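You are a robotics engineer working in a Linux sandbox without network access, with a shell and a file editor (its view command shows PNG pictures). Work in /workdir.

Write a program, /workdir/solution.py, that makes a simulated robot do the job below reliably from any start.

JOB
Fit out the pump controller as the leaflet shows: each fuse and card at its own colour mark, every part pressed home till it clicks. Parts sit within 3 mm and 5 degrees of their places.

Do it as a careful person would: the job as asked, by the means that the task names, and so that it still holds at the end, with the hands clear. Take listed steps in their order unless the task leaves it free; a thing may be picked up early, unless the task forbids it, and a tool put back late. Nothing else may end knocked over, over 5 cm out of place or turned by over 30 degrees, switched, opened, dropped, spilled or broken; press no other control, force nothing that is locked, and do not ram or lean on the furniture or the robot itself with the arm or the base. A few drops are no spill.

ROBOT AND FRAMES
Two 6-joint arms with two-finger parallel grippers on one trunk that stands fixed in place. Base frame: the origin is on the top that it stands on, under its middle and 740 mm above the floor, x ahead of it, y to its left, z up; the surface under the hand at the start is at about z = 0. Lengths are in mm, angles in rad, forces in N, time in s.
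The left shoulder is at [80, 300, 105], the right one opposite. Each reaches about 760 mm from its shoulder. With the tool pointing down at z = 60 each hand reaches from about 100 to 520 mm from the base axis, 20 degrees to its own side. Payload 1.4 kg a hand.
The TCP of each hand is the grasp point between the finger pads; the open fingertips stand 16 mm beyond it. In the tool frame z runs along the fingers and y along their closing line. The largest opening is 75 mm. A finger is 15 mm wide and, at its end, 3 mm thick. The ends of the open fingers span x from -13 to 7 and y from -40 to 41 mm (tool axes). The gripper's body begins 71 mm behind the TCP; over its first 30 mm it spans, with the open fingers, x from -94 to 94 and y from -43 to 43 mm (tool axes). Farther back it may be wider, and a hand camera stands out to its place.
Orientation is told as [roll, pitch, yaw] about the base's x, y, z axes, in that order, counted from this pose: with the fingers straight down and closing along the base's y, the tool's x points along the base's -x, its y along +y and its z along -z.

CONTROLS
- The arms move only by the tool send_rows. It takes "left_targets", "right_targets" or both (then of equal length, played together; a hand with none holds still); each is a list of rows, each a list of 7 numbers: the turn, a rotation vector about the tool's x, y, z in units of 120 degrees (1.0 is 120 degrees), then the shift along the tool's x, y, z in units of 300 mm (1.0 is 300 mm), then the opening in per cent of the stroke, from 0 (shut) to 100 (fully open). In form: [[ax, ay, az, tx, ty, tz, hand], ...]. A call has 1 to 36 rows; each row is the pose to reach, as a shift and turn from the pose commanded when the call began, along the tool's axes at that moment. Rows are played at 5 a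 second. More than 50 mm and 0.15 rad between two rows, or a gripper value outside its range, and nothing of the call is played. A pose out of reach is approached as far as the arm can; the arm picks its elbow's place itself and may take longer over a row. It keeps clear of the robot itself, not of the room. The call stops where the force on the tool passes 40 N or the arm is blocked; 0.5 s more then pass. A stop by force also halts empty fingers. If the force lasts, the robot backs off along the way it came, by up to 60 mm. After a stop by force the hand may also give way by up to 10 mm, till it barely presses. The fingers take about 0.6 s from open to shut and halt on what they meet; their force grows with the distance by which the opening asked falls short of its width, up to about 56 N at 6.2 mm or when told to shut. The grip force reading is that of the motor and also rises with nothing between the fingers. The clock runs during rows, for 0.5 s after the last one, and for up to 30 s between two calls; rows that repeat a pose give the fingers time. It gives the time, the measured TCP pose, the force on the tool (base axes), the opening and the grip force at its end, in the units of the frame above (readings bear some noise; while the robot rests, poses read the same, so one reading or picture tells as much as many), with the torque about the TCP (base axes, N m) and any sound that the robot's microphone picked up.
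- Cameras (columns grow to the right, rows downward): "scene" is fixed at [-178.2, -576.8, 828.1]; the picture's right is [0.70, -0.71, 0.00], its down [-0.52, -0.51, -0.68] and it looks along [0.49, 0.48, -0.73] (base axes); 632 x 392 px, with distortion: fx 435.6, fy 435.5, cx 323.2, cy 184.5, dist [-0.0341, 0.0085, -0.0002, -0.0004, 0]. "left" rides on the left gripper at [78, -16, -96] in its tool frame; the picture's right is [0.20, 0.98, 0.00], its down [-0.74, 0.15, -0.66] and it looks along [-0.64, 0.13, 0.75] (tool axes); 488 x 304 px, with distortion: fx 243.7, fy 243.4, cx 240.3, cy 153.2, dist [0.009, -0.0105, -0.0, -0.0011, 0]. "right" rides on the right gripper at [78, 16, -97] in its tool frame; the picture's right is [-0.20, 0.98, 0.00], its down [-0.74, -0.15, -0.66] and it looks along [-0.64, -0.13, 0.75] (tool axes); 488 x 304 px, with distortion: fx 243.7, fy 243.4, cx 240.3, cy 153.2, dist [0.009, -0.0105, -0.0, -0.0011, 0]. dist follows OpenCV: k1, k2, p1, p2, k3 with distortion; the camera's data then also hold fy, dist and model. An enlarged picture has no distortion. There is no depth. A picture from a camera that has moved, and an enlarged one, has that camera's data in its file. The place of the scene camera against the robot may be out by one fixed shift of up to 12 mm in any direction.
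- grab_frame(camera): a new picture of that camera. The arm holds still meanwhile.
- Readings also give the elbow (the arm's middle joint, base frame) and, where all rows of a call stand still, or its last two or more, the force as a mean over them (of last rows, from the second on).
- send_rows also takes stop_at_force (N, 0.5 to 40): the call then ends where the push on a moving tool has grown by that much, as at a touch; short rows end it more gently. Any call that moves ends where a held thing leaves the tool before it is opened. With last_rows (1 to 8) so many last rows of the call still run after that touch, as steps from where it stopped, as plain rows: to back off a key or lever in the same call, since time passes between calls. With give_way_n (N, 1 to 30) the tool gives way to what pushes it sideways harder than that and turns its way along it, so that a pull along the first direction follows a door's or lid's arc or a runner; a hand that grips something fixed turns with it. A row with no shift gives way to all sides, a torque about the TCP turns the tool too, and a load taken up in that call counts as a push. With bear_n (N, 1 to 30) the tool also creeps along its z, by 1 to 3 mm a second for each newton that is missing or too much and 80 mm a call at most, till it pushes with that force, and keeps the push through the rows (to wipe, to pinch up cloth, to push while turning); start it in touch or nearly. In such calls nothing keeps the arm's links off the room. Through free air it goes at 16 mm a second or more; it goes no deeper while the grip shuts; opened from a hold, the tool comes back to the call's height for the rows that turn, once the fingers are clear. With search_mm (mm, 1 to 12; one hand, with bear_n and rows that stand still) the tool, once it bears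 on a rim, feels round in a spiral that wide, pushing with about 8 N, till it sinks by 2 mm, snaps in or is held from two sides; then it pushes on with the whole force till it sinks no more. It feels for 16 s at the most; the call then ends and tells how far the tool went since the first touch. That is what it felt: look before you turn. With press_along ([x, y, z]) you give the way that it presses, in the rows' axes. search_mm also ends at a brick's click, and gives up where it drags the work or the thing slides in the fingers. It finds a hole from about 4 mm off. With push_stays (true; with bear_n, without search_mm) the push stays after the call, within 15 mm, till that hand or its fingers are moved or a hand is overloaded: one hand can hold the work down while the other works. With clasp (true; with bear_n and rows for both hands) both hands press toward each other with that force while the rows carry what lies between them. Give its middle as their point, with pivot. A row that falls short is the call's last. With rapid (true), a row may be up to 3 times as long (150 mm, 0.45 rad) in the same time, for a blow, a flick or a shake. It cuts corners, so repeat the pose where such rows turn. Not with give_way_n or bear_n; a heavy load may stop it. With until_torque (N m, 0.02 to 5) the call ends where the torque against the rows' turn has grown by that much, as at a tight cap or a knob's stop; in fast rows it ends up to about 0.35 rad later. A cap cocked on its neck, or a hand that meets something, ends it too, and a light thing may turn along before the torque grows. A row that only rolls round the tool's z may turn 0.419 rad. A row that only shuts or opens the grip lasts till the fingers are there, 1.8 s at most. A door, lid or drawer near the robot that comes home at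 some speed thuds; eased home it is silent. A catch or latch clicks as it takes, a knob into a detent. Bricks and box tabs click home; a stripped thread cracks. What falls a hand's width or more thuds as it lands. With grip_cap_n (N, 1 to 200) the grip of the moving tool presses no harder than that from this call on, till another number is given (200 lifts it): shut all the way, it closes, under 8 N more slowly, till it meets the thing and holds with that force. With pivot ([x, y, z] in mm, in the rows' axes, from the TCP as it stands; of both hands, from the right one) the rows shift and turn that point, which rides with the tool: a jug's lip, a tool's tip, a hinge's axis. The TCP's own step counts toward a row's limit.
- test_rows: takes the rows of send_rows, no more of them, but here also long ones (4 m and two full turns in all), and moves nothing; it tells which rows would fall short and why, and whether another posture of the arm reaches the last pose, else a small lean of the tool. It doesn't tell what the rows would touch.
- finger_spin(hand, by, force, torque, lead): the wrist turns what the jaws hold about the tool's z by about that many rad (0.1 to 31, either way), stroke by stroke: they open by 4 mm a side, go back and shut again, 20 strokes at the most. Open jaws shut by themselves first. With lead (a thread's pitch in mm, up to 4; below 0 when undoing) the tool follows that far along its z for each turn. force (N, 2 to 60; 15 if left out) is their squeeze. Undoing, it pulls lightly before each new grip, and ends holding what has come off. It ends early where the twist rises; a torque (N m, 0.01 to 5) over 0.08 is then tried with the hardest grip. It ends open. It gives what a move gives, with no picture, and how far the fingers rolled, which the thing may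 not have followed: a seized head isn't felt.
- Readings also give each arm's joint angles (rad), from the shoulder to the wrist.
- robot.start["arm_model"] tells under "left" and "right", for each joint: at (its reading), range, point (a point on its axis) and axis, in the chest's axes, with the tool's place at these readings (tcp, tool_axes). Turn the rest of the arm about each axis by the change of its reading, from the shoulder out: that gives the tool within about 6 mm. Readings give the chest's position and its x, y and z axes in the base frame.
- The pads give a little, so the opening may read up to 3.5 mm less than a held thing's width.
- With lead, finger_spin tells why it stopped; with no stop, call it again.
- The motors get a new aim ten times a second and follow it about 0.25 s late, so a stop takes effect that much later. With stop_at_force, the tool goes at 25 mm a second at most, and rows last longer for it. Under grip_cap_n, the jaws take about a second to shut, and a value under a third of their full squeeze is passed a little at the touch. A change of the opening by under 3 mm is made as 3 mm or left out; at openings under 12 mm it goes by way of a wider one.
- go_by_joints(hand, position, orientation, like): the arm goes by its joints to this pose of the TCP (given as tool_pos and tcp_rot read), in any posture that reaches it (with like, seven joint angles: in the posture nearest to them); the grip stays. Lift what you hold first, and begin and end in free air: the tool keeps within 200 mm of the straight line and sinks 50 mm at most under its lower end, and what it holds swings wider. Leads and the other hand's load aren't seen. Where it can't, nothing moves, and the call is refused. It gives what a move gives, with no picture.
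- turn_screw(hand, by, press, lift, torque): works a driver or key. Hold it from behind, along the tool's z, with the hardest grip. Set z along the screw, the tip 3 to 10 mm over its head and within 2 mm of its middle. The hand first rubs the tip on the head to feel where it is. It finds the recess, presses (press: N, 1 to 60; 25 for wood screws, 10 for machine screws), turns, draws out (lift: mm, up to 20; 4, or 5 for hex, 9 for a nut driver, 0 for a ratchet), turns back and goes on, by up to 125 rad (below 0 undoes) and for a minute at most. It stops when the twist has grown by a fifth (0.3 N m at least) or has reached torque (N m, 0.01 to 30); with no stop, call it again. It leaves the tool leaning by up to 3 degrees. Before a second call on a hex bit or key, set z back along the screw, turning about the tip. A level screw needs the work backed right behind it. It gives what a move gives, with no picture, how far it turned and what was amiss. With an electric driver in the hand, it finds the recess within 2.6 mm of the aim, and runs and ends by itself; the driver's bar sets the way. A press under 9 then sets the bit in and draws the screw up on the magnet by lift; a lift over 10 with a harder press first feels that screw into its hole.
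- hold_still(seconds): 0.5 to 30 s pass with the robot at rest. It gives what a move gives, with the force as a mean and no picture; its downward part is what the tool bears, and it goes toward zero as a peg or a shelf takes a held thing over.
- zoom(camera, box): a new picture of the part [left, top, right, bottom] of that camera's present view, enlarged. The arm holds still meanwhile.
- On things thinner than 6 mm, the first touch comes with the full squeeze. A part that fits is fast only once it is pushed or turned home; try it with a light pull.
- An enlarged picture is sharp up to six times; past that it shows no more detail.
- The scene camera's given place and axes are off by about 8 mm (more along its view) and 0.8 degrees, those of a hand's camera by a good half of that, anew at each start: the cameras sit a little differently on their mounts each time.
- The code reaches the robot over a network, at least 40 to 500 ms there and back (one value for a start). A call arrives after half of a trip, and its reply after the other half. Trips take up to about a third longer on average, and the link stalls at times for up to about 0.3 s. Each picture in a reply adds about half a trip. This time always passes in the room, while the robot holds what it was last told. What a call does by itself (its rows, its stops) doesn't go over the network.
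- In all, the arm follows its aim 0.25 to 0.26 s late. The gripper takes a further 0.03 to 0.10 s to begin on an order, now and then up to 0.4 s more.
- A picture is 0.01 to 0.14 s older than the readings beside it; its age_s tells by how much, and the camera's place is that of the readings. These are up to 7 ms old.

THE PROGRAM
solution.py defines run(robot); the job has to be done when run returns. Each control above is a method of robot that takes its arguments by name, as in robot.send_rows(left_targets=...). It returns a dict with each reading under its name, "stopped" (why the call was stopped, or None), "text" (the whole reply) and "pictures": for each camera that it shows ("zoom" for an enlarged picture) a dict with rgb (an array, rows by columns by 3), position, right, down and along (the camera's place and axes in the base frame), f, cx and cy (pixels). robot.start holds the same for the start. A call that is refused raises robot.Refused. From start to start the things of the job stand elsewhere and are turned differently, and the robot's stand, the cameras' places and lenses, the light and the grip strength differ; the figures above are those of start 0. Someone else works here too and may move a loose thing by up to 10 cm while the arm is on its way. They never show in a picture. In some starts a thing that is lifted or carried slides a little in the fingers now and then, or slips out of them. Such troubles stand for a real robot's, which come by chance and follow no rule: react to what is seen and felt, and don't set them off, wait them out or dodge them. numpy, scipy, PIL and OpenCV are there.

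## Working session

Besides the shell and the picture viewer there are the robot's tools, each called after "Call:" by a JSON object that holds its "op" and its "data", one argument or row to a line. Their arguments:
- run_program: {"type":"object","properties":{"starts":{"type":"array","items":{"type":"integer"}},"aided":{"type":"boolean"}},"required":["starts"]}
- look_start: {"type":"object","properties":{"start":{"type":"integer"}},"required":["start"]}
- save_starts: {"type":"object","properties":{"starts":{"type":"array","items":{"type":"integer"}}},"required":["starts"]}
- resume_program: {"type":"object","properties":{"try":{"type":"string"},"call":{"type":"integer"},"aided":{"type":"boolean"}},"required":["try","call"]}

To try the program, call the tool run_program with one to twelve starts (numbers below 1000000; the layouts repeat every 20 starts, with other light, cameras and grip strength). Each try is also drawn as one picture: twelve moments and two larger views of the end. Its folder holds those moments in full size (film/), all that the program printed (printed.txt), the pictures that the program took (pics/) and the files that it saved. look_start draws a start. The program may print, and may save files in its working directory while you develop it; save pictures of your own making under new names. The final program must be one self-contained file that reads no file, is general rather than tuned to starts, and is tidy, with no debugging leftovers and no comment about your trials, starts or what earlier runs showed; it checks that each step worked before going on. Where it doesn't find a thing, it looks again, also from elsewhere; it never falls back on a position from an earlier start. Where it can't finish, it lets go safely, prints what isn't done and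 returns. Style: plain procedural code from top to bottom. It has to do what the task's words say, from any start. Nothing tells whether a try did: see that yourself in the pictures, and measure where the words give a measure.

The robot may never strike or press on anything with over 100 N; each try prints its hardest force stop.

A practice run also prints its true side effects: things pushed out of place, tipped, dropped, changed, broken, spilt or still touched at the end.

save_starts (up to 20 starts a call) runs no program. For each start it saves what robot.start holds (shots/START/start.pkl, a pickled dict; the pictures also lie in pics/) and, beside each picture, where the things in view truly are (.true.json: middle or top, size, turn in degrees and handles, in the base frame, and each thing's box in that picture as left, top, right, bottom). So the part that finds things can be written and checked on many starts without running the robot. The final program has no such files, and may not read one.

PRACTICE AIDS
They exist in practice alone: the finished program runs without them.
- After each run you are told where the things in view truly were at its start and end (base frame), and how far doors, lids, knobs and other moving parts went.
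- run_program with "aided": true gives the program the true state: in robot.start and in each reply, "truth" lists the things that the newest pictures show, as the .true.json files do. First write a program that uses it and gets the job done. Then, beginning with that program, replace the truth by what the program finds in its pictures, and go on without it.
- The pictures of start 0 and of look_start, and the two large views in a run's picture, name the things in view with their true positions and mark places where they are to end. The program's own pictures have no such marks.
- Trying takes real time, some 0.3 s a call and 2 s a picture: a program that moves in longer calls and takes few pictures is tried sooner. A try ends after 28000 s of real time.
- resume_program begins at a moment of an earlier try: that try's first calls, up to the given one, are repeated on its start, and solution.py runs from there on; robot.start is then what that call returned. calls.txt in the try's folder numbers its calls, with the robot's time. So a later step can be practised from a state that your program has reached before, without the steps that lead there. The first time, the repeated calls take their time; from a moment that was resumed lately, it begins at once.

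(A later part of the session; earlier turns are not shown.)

```bash
cd /workdir; ls; wc -l src/*.py; cat build.py; cat dev/hooks.py
```

```text
build.py
dev
pics
runs
shots
solution.py
src
start0
v
   62 src/a_geom.py
   87 src/b_kit.py
  265 src/c_vision.py
   73 src/d_parts.py
  270 src/e_find.py
  147 src/f_arm.py
  179 src/g_space.py
   88 src/h_move.py
  289 src/i_look.py
   95 src/j_grasp.py
   88 src/k_survey.py
  183 src/l_plan.py
 1826 total
import sys,glob,re
main=sys.argv[1] if len(sys.argv)>1 else None
files=sorted(f for f in glob.glob('/workdir/src/*.py') if not(main and main!='final' and f.endswith('z_main.py')))
s='\n\n'.join(open(f).read() for f in files)
if main=='final':
    s=re.sub(r'(?m)^ *(note|snap)\(.*\n','',s)
else:
    s='import os\nos.environ["OPENBLAS_NUM_THREADS"]=os.environ["OMP_NUM_THREADS"]="1"\n'+s
    if main: s+='\n\n'+open(main).read()
    s+=open('/workdir/dev/hooks.py').read()
open('/workdir/solution.py','w').write(s); compile(s,'solution.py','exec'); print(len(s.splitlines()),'lines')


# ---- development hooks
import pickle, time, sys, os, traceback, resource
np.set_printoptions(precision=2, suppress=True, linewidth=200)
_LOG = dict(calls=0, t=0.0, file=None, pics=0, truth={}, wall=time.time())


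def note(*items):
    if _LOG["file"] is None:
        _LOG["file"] = open("notes.txt", "w") if "/runs/" in os.getcwd() or os.environ.get("NOTEFILE") or not os.getcwd().startswith("/workdir/dev") else sys.stdout
    print("%4d %6.1f p%d" % (_LOG["calls"], _LOG["t"], _LOG["pics"]), *["%.2f" % x if isinstance(x, (float, np.floating)) else x for x in items], file=_LOG["file"], flush=True)


class Logged:
    def __init__(self, robot):
        self.robot, self.start, self.Refused = robot, robot.start, robot.Refused
        self.file = open("log.pk", "wb")
        pickle.dump(robot.start, self.file)

    def __getattr__(self, name):
        def call(**k):
            r = getattr(self.robot, name)(**k)
            _LOG["calls"] += 1
            _LOG["t"] = r.get("time_s", _LOG["t"])
            _LOG["pics"] += name == "zoom"
            for t in r.get("truth", []):
                _LOG["truth"][t["name"], tuple(t["centre"])] = t
            pickle.dump((name, k, r), self.file)
            self.file.flush()
            if r.get("stopped"):
                note("STOPPED", r["stopped"])
            return r
        return call


def keep(name, thing):
    pickle.dump(thing, open(name + ".pk", "wb"))


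def slim(view):
    out = {k: v for k, v in view.items() if k in ("rgb", "f", "c", "camera", "up", "fixed")}
    out["gain"] = view["image"].mean((0, 1)) / (view["rgb"].mean((0, 1)) / 255)
    out["robot"] = [({k: m[k] for k in ("lo", "hi", "colour")}, T) for m, T in view["robot"]]
    out["n"] = _LOG["pics"]
    return out


_run = run


def run(robot):
    try:
        _run(Logged(robot))
    except Exception:
        note(traceback.format_exc())
        print(traceback.format_exc()[-600:])
    note("cpu", time.process_time(), "wall", time.time() - _LOG["wall"], "MB", resource.getrusage(resource.RUSAGE_SELF).ru_maxrss / 1024)
```

```bash
cd /workdir; cat src/a_geom.py src/b_kit.py src/c_vision.py
```

```text
import functools
import itertools
import math

import cv2
import numpy as np
from scipy.spatial.transform import Rotation

EX, EY, EZ = np.eye(3)
DOWN = np.diag([-1.0, 1.0, -1.0])
DEG = np.pi / 180


# ---------------------------------------------------------------- rigid motions

def turn(vector):
    return cv2.Rodrigues(np.asarray(vector, float))[0]


def turn_vector(matrix):
    return Rotation.from_matrix(matrix[..., :3, :3]).as_rotvec()


def pose(rotation=np.eye(3), place=(0, 0, 0)):
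    T = np.eye(4)
    T[:3, :3] = rotation
    T[:3, 3] = place
    return T


def shift(x, y=None, z=None):
    return pose(place=x if y is None else (x, y, z))


def inverse(T):
    out = np.zeros_like(T)
    out[..., :3, :3] = np.swapaxes(T[..., :3, :3], -1, -2)
    out[..., :3, 3] = -(out[..., :3, :3] @ T[..., :3, 3:])[..., 0]
    out[..., 3, 3] = 1
    return out


def apply(T, points):
    return points @ np.swapaxes(T[..., :3, :3], -1, -2) + (T[:3, 3] if T.ndim == 2 else T[..., None, :3, 3])


def about(point, vector):
    R = turn(vector)
    return pose(R, point - R @ point)


def unit(v):
    return v / (np.linalg.norm(v, axis=-1, keepdims=True) + 1e-12)


def gap(A, B, point=np.zeros(3)):
    """Distance (mm) at a body point and angle (degrees) between two poses."""
    return np.linalg.norm(apply(A, point) - apply(B, point)), np.linalg.norm(turn_vector(inverse(A) @ B)) / DEG


def some(table, chosen):
    return {key: column[chosen] for key, column in table.items()}
# ---------------------------------------------------------------- the kit, as boxes
# The kit's frame has its origin on the bench under the backplane's middle; x points away from the robot.

COLOURS = {
    "table": (.58, .58, .58), "mat": (.41, .50, .57), "pcb": (.17, .27, .40), "pink": (.78, .58, .62),
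    "black": (.19, .20, .21), "hole": (.08, .08, .08), "grey": (.48, .49, .51), "steel": (.62, .62, .62),
    "white": (.80, .80, .78), "green": (.26, .55, .26), "red": (.75, .18, .16), "yellow": (.78, .62, .15),
    "blue": (.16, .33, .66), "card": (.15, .38, .22), "gold": (.65, .50, .20), "purple": (.42, .14, .38),
    "orange": (.80, .42, .15), "maroon": (.32, .22, .23), "brass": (.50, .38, .12), "pit": (.12, .22, .12),
    "metal": (.62, .62, .62), "print": (.40, .40, .41), "hidden": (.15, .15, .15)}
ALBEDO = np.array(list(COLOURS.values()), np.float32)
TABLE, MAT, HIDDEN = 0, 1, len(COLOURS) - 1
FICKLE = np.isin(list(COLOURS), ("metal", "gold", "print"))
BENCH = (-300, -660), (240, 600)
MAT_TOP, BOARD_TOP = 8.0, 21.3


def block(colour, x, y, long_x, long_y, bottom, top):
    return [(colour, (x - long_x / 2, y - long_y / 2, bottom), (x + long_x / 2, y + long_y / 2, top))]


def paint(colour, x, y, long_x, long_y, z):
    return block(colour, x, y, long_x, long_y, z, z + 0.03)


def frame(colour, x, y, long_x, long_y, wall, bottom, top, corner=0):
    rows = []
    for side in (-1, 1):
        rows += block(colour, x + side * (long_x - wall) / 2, y, wall, long_y - 2 * corner, bottom, top)
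        rows += block(colour, x, y + side * (long_y - wall) / 2, long_x - 2 * corner, wall, bottom, top)
    return rows


HOLES = {
    "card": [(0, 8.5, 2.25, 30.65), (0, -17, 2.25, 13.65)],
    "converter": [(x, 11, 1.65, 1.65) for x in (-5, 5)] + [(x, -11, 1.65, 1.65) for x in (-8, 0, 8)],
    "relay": [(8.4, 0, 1.5, 7), (0, 8.4, 7, 1.5), (0, -8.4, 7, 1.5), (-7, 0, 7, 1.5)],
    "fuse": [(0, y, 1.5, 5.8) for y in (-4.6, 4.6)],
    "processor": [(x, (8.5 - i) * 2.54, 1.43, 1.43) for x, n in ((14, 16), (-14, 18)) for i in range(n)],
    "wireless": [((i - 4.5) * 2.54, y, 1.43, 1.43) for y, n in ((9.5, 10), (-9.5, 8)) for i in range(n)],
    "cooler": [(0, y, 3.65, 3.65) for y in (-15.5, 15.5)]}
FUSE_COLOURS, CARD_COLOURS = ("red", "yellow", "blue", "green"), ("red", "white", "yellow")
CHANNELS = [-14 - 36 * i for i in range(4)]
# Sockets and holders: kind, middle of the top face, size.
SOCKETS = ([("wireless", (-50, 32, 30), (30, 25)), ("converter", (54, 30, 30), (25, 32)),
            ("processor", (-50, 98, 30), (33, 52))]
           + [("fuse", (2, y, 30), (11, 24)) for y in CHANNELS]
           + [("plug", (-50, y, 31.1), (10.9, 23.1)) for y in CHANNELS]
           + [("relay", (54, y, 34.1), (29.3, 29.3)) for y in CHANNELS]
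           + [("card", (x, 98, 31.1), (9, 59.7)) for x in (66, 35, 4)])
HOLDERS = ([("converter", (116.5, 321.9, 17), (28.1, 35.1)), ("processor", (52.6, 321.9, 17), (36.1, 55.1)),
            ("cooler", (-9.3, 321.9, 15), (25.1, 41.1)), ("wireless", (-73.2, 321.9, 17), (33.1, 28.1))]
           + [("card", (x, 221.9, 17.9), (12.2, 63.2)) for x in (66.7, 0.8, -65.1)]
           + [(kind, (x, y, top), size) for y in (-191.8, -247.8, -303.8, -357.8) for kind, x, top, size in
              (("relay", 64.7, 20.9, (32.2, 32.2)), ("fuse", -5.2, 16.9, (14.1, 27.1)), ("plug", -67.1, 17.9, (13.8, 26.1)))])
PRINTED_FRAMES = [(116.3, 321.8, 37.2, 49.2), (52.5, 321.8, 45.1, 69.4), (-9.4, 321.8, 35.3, 53.2), (-73.2, 321.8, 45.3, 41.2),
                  (0.6, 221.9, 161, 81.4), (64.5, -274.9, 47.2, 207.2), (-5.3, -274.9, 31.3, 207.2), (-68.2, -274.9, 33.2, 207.2)]


def socket_rows(kind, place, size, bottom, colour, hole_colour):
    x, y, top = place
    if kind == "plug":
        return frame(colour, x, y, *size, (size[0] - 7.03) / 2, bottom, top)
    rows = block(colour, x, y, *size, bottom, top)
    for dx, dy, long_x, long_y in HOLES[kind]:
        rows += paint(hole_colour, x + dx, y + dy, long_x, long_y, top)
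    return rows


def kit_rows():
    rows = block("black", 44.4, 0, 327.6, 768, 0, 7.9) + paint("mat", 44.4, 0, 327.6, 768, 7.94)
    rows += frame("yellow", 44.4, 0, 321.2, 761, 1.8, MAT_TOP, MAT_TOP + 0.03, 5)
    for printed in PRINTED_FRAMES:
        rows += frame("white", *printed, 1.3, MAT_TOP, MAT_TOP + 0.03, 3)
    for a, b in itertools.product((-1, 1), repeat=2):
        rows += block("white", a * 96 - 0.2, b * 147.9, 4.6, 21, MAT_TOP, 12.4)
        rows += block("white", a * 87.85 - 0.2, b * 156.1, 21, 4.6, MAT_TOP, 12.4)
    for holder in HOLDERS:
        rows += socket_rows(*holder, MAT_TOP, "pink", "maroon")
    rows += block("steel", -0.2, 0, 185.1, 305.3, MAT_TOP, 13.4) + block("pcb", -0.1, 0, 169.9, 290, 19.7, BOARD_TOP)
    for socket in SOCKETS:
        rows += socket_rows(*socket, BOARD_TOP, {"relay": "grey", "plug": "green"}.get(socket[0], "black"), "hole")
    for colour, y in zip(FUSE_COLOURS, CHANNELS):
        rows += paint(colour, -7.05, y, 4.2, 22.2, BOARD_TOP) + paint("black", -27.7, y, 4.5, 7.5, BOARD_TOP)
    for colour, x in zip(CARD_COLOURS, (66, 35, 4)):
        rows += paint(colour, x, 134.5, 9.3, 7.25, BOARD_TOP)
    return rows + paint("black", -11.7, 34, 7.1, 14.4, BOARD_TOP) + block("hidden", 4, 34, 8, 19, BOARD_TOP, 33)
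# ---------------------------------------------------------------- drawing the models into a view

CORNERS = np.array(list(itertools.product((0, 1), repeat=3)))
EDGES = np.array([(a, b) for a in range(8) for b in range(a) if np.abs(CORNERS[a] - CORNERS[b]).sum() == 1])


def solid(rows):
    lo = np.array([row[1] for row in rows], float)
    hi = np.array([row[2] for row in rows], float)
    corners = lo[:, None] + CORNERS * (hi - lo)[:, None]
    hard = (hi - lo).min(1) > 0.2
    ends = corners[:, EDGES].reshape(-1, 2, 3)
    owner = np.repeat(np.arange(len(rows)), 12)
    thin = (hi - lo).argmin(1)[owner]
    keep = hard[owner] | (np.tile(CORNERS[EDGES].min(1), (len(rows), 1))[np.arange(len(owner)), thin] == 1)
    return dict(lo=lo, hi=hi, corners=corners, hard=hard, ends=ends[keep], owner=owner[keep],
                colour=np.array([list(COLOURS).index(row[0]) for row in rows]),
                middle=(lo.min(0) + hi.max(0)) / 2, size=hi.max(0) - lo.min(0))


def project(view, points):
    """Pixels of points that are given in the camera's frame."""
    return points[..., :2] * (view["f"] / np.maximum(points[..., 2:], 1.0)) + view["c"]


def cast(view, scene, pixels):
    """What each pixel's ray meets first. A scene is a list of (model, pose in the camera's frame)."""
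    n = len(pixels)
    rays = np.c_[(pixels - view["c"]) / view["f"], np.ones(n)]
    hit = dict(depth=np.full(n, 1e5), thing=np.full(n, -1), box=np.zeros(n, int), colour=np.full(n, TABLE),
               normal=np.zeros((n, 3)), face=np.zeros(n, int))
    if n == 0:
        return hit
    first, last = pixels.min(0), pixels.max(0)
    for index, (model, T) in enumerate(scene):
        corners = apply(T, model["corners"])
        flat = project(view, corners)
        low, high = flat.min(1), flat.max(1)
        behind = corners[..., 2].min(1) < 1
        low[behind], high[behind] = -1e5, 1e5
        boxes = np.flatnonzero((corners[..., 2].max(1) > 1) & (low <= last).all(1) & (high >= first).all(1))
        if len(boxes) == 0:
            continue
        u, v = pixels[:, :1], pixels[:, 1:]
        ray, box = np.nonzero((u >= low[boxes, 0]) & (u <= high[boxes, 0]) & (v >= low[boxes, 1]) & (v <= high[boxes, 1]))
        box = boxes[box]
        origin = -T[:3, :3].T @ T[:3, 3]
        slope = (1 / (rays @ T[:3, :3] + 1e-12))[ray]
        a, b = (model["lo"] - origin)[box] * slope, (model["hi"] - origin)[box] * slope
        enter, leave = np.minimum(a, b), np.maximum(a, b)
        depth = np.maximum(np.maximum(enter[:, 0], enter[:, 1]), enter[:, 2])
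        out = np.minimum(np.minimum(leave[:, 0], leave[:, 1]), leave[:, 2])
        good = np.flatnonzero((depth < out) & (depth > 0) & (depth < hit["depth"][ray]))
        good = good[np.argsort(-depth[good])]
        r, axis = ray[good], enter[good].argmax(1)
        sign = -np.sign(slope[good, axis])
        hit["depth"][r], hit["thing"][r], hit["box"][r] = depth[good], index, box[good]
        hit["colour"][r], hit["face"][r] = model["colour"][box[good]], 2 * axis + (sign > 0)
        hit["normal"][r] = T[:3, :3].T[axis] * sign[:, None]
    return hit


def shaded(view, hit):
    """The colour that a ray's surface is expected to have."""
    up = np.where(hit["thing"] < 0, 1.0, hit["normal"] @ view["up"])
    return ALBEDO[hit["colour"]] * (0.62 + 0.38 * np.maximum(up, -0.3))[:, None]


def outline(view, scene, index, spacing):
    """Points on the visible edges of one thing, with the colours that are expected on either side."""
    model, T = scene[index]
    ends = apply(T, model["ends"])
    a, b = ends[:, 0], ends[:, 1]
    height, width = view["rgb"].shape[:2]
    t0, t1 = np.zeros(len(a)), np.ones(len(a))
    for side in ((view["f"], 0, view["c"][0] - 3), (-view["f"], 0, width - 4 - view["c"][0]),
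                 (0, view["f"], view["c"][1] - 3), (0, -view["f"], height - 4 - view["c"][1])):
        da, db = a @ side, b @ side
        cut = da / (da - db + 1e-9)
        t0 = np.where(da < 0, np.maximum(t0, np.where(db < 0, 2, cut)), t0)
        t1 = np.where(db < 0, np.minimum(t1, cut), t1)
    a, b = a + (b - a) * t0[:, None], a + (b - a) * t1[:, None]
    run = project(view, b) - project(view, a)
    length = np.where(t1 > t0, np.linalg.norm(run, axis=1), 0)
    count = np.where(length > 3, np.maximum(length // spacing, 1), 0).astype(int)
    edge = np.repeat(np.arange(len(a)), count)
    part = (np.arange(len(edge)) - (np.cumsum(count) - count)[edge] + 0.5) / count[edge]
    part = part * a[edge, 2] / (part * a[edge, 2] + (1 - part) * b[edge, 2])
    points = a[edge] + (b - a)[edge] * part[:, None]
    pixels, across = project(view, points), unit(run)[edge][:, ::-1] * (1, -1)
    hit = cast(view, scene, np.r_[pixels - across * 1.2, pixels + across * 1.2])
    n = len(edge)
    own = ((hit["thing"] == index) & (hit["box"] == np.tile(model["owner"][edge], 2))).reshape(2, n)
    offset = (hit["depth"].reshape(2, n) - points[:, 2]) / (points[:, 2] / view["f"])
    colour, normal = hit["colour"].reshape(2, n), hit["normal"].reshape(2, n, 3)
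    crease = (normal[0] * normal[1]).sum(1) < 0.9
    keep = (own & (np.abs(offset) < 6)).any(0) & (offset > -6).all(0) & ((colour[0] != colour[1]) | crease)
    keep &= (colour != HIDDEN).all(0)
    expected = np.diff(shaded(view, hit).reshape(2, n, 3), axis=0)[0] * ~FICKLE[colour].any(0)[:, None]
    return dict(points=apply(inverse(T), points[keep]), pixels=pixels[keep], across=across[keep], change=expected[keep])


def sample(image, pixels):
    flat = pixels.reshape(len(pixels), -1, 2).astype(np.float32)
    return cv2.remap(image, flat, None, cv2.INTER_LINEAR, borderMode=cv2.BORDER_REPLICATE).reshape(*pixels.shape[:-1], -1)


def match_edges(view, line, reach):
    """For each outline point: how far across it the picture shows the edge, and how clearly."""
    steps = np.arange(-reach - 2, reach + 3)
    along = line["across"][:, ::-1] * (1, -1)
    grid = (line["pixels"][:, None, None] + steps[:, None, None] * line["across"][:, None, None]
            + np.array([-1.5, 0, 1.5])[:, None] * along[:, None, None])
    profile = sample(view["image"], grid).mean(2)
    change = (profile[:, 2:] - profile[:, :-2]) / (profile[:, 2:] + profile[:, :-2] + 0.5).mean(2, keepdims=True) ** 0.5
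    size = np.linalg.norm(change, axis=2)
    expected = line["change"]
    sure = np.clip(np.linalg.norm(expected, axis=1) / 0.3 - 0.4, 0, 1)[:, None]
    agree = (unit(change) * unit(expected)[:, None]).sum(2)
    peak = (size[:, 1:-1] >= size[:, :-2]) & (size[:, 1:-1] > size[:, 2:])
    clear = (size / (size + 0.06) * (1 - sure * np.clip(0.8 - agree, 0, 1)))[:, 1:-1] * peak
    best = (clear * np.exp(-0.5 * (steps[2:-2] / (0.5 + reach)) ** 2)).argmax(1)
    rows = np.arange(len(best))
    left, mid, right = size[rows, best], size[rows, best + 1], size[rows, best + 2]
    fine = np.clip(0.5 * (right - left) / np.maximum(2 * mid - left - right, 1e-6), -0.5, 0.5)
    return steps[2:-2][best] + fine, clear[rows, best]


def edge_rows(view, T, line, pivot):
    """How the outline's points move across it as the thing turns about a pivot and shifts, in its own axes."""
    points = apply(T, line["points"])
    pull = np.c_[line["across"], -(line["across"] * points[:, :2]).sum(1) / points[:, 2]] * (view["f"] / points[:, 2:])
    pull = pull @ T[:3, :3]
    return np.c_[np.cross(line["points"] - pivot, pull), pull]


def nudge(T, step, pivot):
    return T @ shift(step[3:]) @ about(pivot, step[:3])


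def departure(anchor, T, pivot):
    moved = inverse(anchor) @ T
    return np.r_[turn_vector(moved), apply(moved, pivot) - pivot]


def robust_step(rows, offsets, weights, reach, prior, drift):
    """The step that best explains the matched edges, weighed against a prior information matrix."""
    step = np.zeros(6)
    for scale in (reach, reach / 2 + 0.2, reach / 3 + 0.3, reach / 4 + 0.3):
        w = weights / (1 + ((offsets - rows @ step) / scale) ** 2) ** 2
        info = rows.T @ (rows * w[:, None]) / (0.5 + reach / 4) ** 2
        step = np.linalg.solve(info + prior, rows.T @ (w * offsets) / (0.5 + reach / 4) ** 2 - prior @ drift)
    return step, info


def fit_edges(shots, model, T, prior, reaches, pivot, anchor=None, spacing=7):
    """Refine a thing's pose. A shot is (view, camera pose, the other things in the camera's frame)."""
    anchor = T if anchor is None else anchor
    support, info, count = 0.0, np.zeros((6, 6)), 0
    for reach in reaches:
        rows, offsets, weights = [], [], []
        for view, camera, others in shots:
            local = inverse(camera) @ T
            line = outline(view, [(model, local)] + others, 0, spacing)
            if len(line["pixels"]):
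                offset, clear = match_edges(view, line, reach)
                rows.append(edge_rows(view, local, line, pivot))
                offsets.append(offset)
                weights.append(clear ** 2)
        if not rows:
            return dict(T=T, support=0.0, info=np.zeros((6, 6)), count=0)
        rows, offsets, weights = np.concatenate(rows), np.concatenate(offsets), np.concatenate(weights)
        step, info = robust_step(rows, offsets, weights, reach, prior, departure(anchor, T, pivot))
        T = nudge(T, step, pivot)
        support, count = np.mean(np.sqrt(weights) * np.exp(-0.5 * ((offsets - rows @ step) / 1.2) ** 2)), len(offsets)
    return dict(T=T, support=support, info=info, count=count)


def pixel_grid(view, step):
    height, width = view["rgb"].shape[:2]
    rows, columns = np.mgrid[step / 2:height:step, step / 2:width:step]
    return np.c_[columns.ravel(), rows.ravel()]


def tones(colours):
    """Two measures of hue and one of brightness, each in units of its usual scatter."""
    return np.log(colours + 0.04) @ np.array([[7, 0, -7], [-3.5, 7, -3.5], [0.7, 0.7, 0.7]], np.float32).T


def best_turn(view, scene, spread):
    """The turn of the camera, by up to spread degrees, that lays the scene's colours best on the picture."""
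    pixels = pixel_grid(view, 13)
    hit = cast(view, scene, pixels)
    keep = hit["colour"] != HIDDEN
    rays, expected = np.c_[(pixels - view["c"]) / view["f"], np.ones(len(pixels))][keep], tones(shaded(view, hit))[keep]
    image = tones(cv2.GaussianBlur(view["image"], (0, 0), 2.0))
    size, best = np.array(image.shape[1::-1]), np.zeros(3)
    for span, count in ((spread, int(spread / 1.5) * 2 + 1), (1.0, 5)):
        turns = best + DEG * np.array(list(itertools.product(np.linspace(-span, span, count), repeat=3)))
        flat = project(view, rays @ Rotation.from_rotvec(turns).as_matrix().transpose(0, 2, 1) * 100)
        inside = ((flat > 0) & (flat < size - 1)).all(2)
        miss = sample(image, flat) - expected
        miss -= np.median(miss[:, ::3], axis=1)[:, None]
        fit = np.exp(-0.5 * (miss ** 2).sum(2))
        best = turns[((fit * inside).sum(1) / (inside.sum(1) + 1)).argmax()]
    return pose(turn(-best))


# ---------------------------------------------------------------- colours

def tone_model(colour):
    """Middle and inverse scatter of a colour's tones under shade and sheen."""
    shade, scatter = (0.92, 0.22) if colour <= MAT else (0.68, 0.8 if FICKLE[colour] else 0.42)
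    middle = tones(ALBEDO[colour] * shade)
    light = tones(ALBEDO[colour] * shade * np.exp(scatter)) - middle
    sheen = middle * (1, 1, 0) * (0.1 if colour <= MAT else 0.17)
    noise = np.array([0.3, 0.16, 0.1]) * (1 if colour <= MAT else 1.1 + 0.12 / ALBEDO[colour].mean())
    return middle, np.linalg.cholesky(np.linalg.inv(np.outer(light, light) + np.outer(sheen, sheen) + np.diag(noise ** 2)))


TONE_MIDDLE, TONE_SCALE = (np.array(column, np.float32) for column in zip(*map(tone_model, range(len(COLOURS)))))
TONE_HEIGHT = np.linalg.det(TONE_SCALE) / 15


def likelihood(tone, colour):
    miss = tone - TONE_MIDDLE[colour]
    miss = miss @ TONE_SCALE[colour] if np.ndim(colour) == 0 else np.einsum("...i,...ij->...j", miss, TONE_SCALE[colour])
    return TONE_HEIGHT[colour] * (1 + np.einsum("...i,...i->...", miss, miss) / 5) ** -4 + np.float32(2e-4)


def odds(tone, known, colour):
    """How much better pixels fit a colour than what is known to be there; mirroring or printed faces may look like anything."""
    return np.clip(np.log(likelihood(tone, colour) / known), np.where(FICKLE[colour], -0.3, -3), 3)


def placed(things, camera):
    to_camera = inverse(camera)
    return [(model, to_camera @ T) for model, T in things]


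def background(view, things):
    """On the halved picture: how well each pixel fits the known things, and where a part could show."""
    height, width = (np.array(view["rgb"].shape[:2]) // 2)
    rows, columns = np.mgrid[:height, :width]
    pixels, camera = np.c_[columns.ravel(), rows.ravel()] * 2 + 0.5, view["camera"]
    scene = placed(things, camera)
    hits = [cast(view, scene, chunk) for chunk in np.array_split(pixels, 6)]
    colour = np.concatenate([hit["colour"] for hit in hits]).reshape(height, width)
    rays = np.c_[(pixels - view["c"]) / view["f"], np.ones(len(pixels))] @ camera[:3, :3].T
    foot = (camera[:3, 3] - rays * camera[2, 3] / np.minimum(rays[:, 2:], -1e-3)).reshape(height, width, 3)
    bench = (foot[..., :2] > BENCH[0]).all(2) & (foot[..., :2] < BENCH[1]).all(2)
    small = cv2.resize(view["image"][:height * 2, :width * 2], (width, height), interpolation=cv2.INTER_AREA)
    plain = (colour <= MAT) & bench
    if plain.sum() > 200:
        gain = np.float32(np.median(ALBEDO[colour[plain]].sum(1) / (small[plain].sum(1) + 0.01)) * 0.95)
        view["image"], small = view["image"] * gain, small * gain
    tone = tones(small)
    known = np.full((height, width), 2e-4, np.float32)
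    for index in np.unique(colour[colour != HIDDEN]):
        near = cv2.dilate(np.uint8(colour == index), np.ones((3, 3))) > 0
        known[near] = np.maximum(known[near], likelihood(tone[near], index))
    known += 0.02 * likelihood(tone, list(COLOURS).index("grey"))
    known[~bench] += 0.03
    free = cv2.erode(np.uint8(colour != HIDDEN), np.ones((3, 3)))
    view.update(tone=tone, known=known, open=free.astype(np.float32))
```

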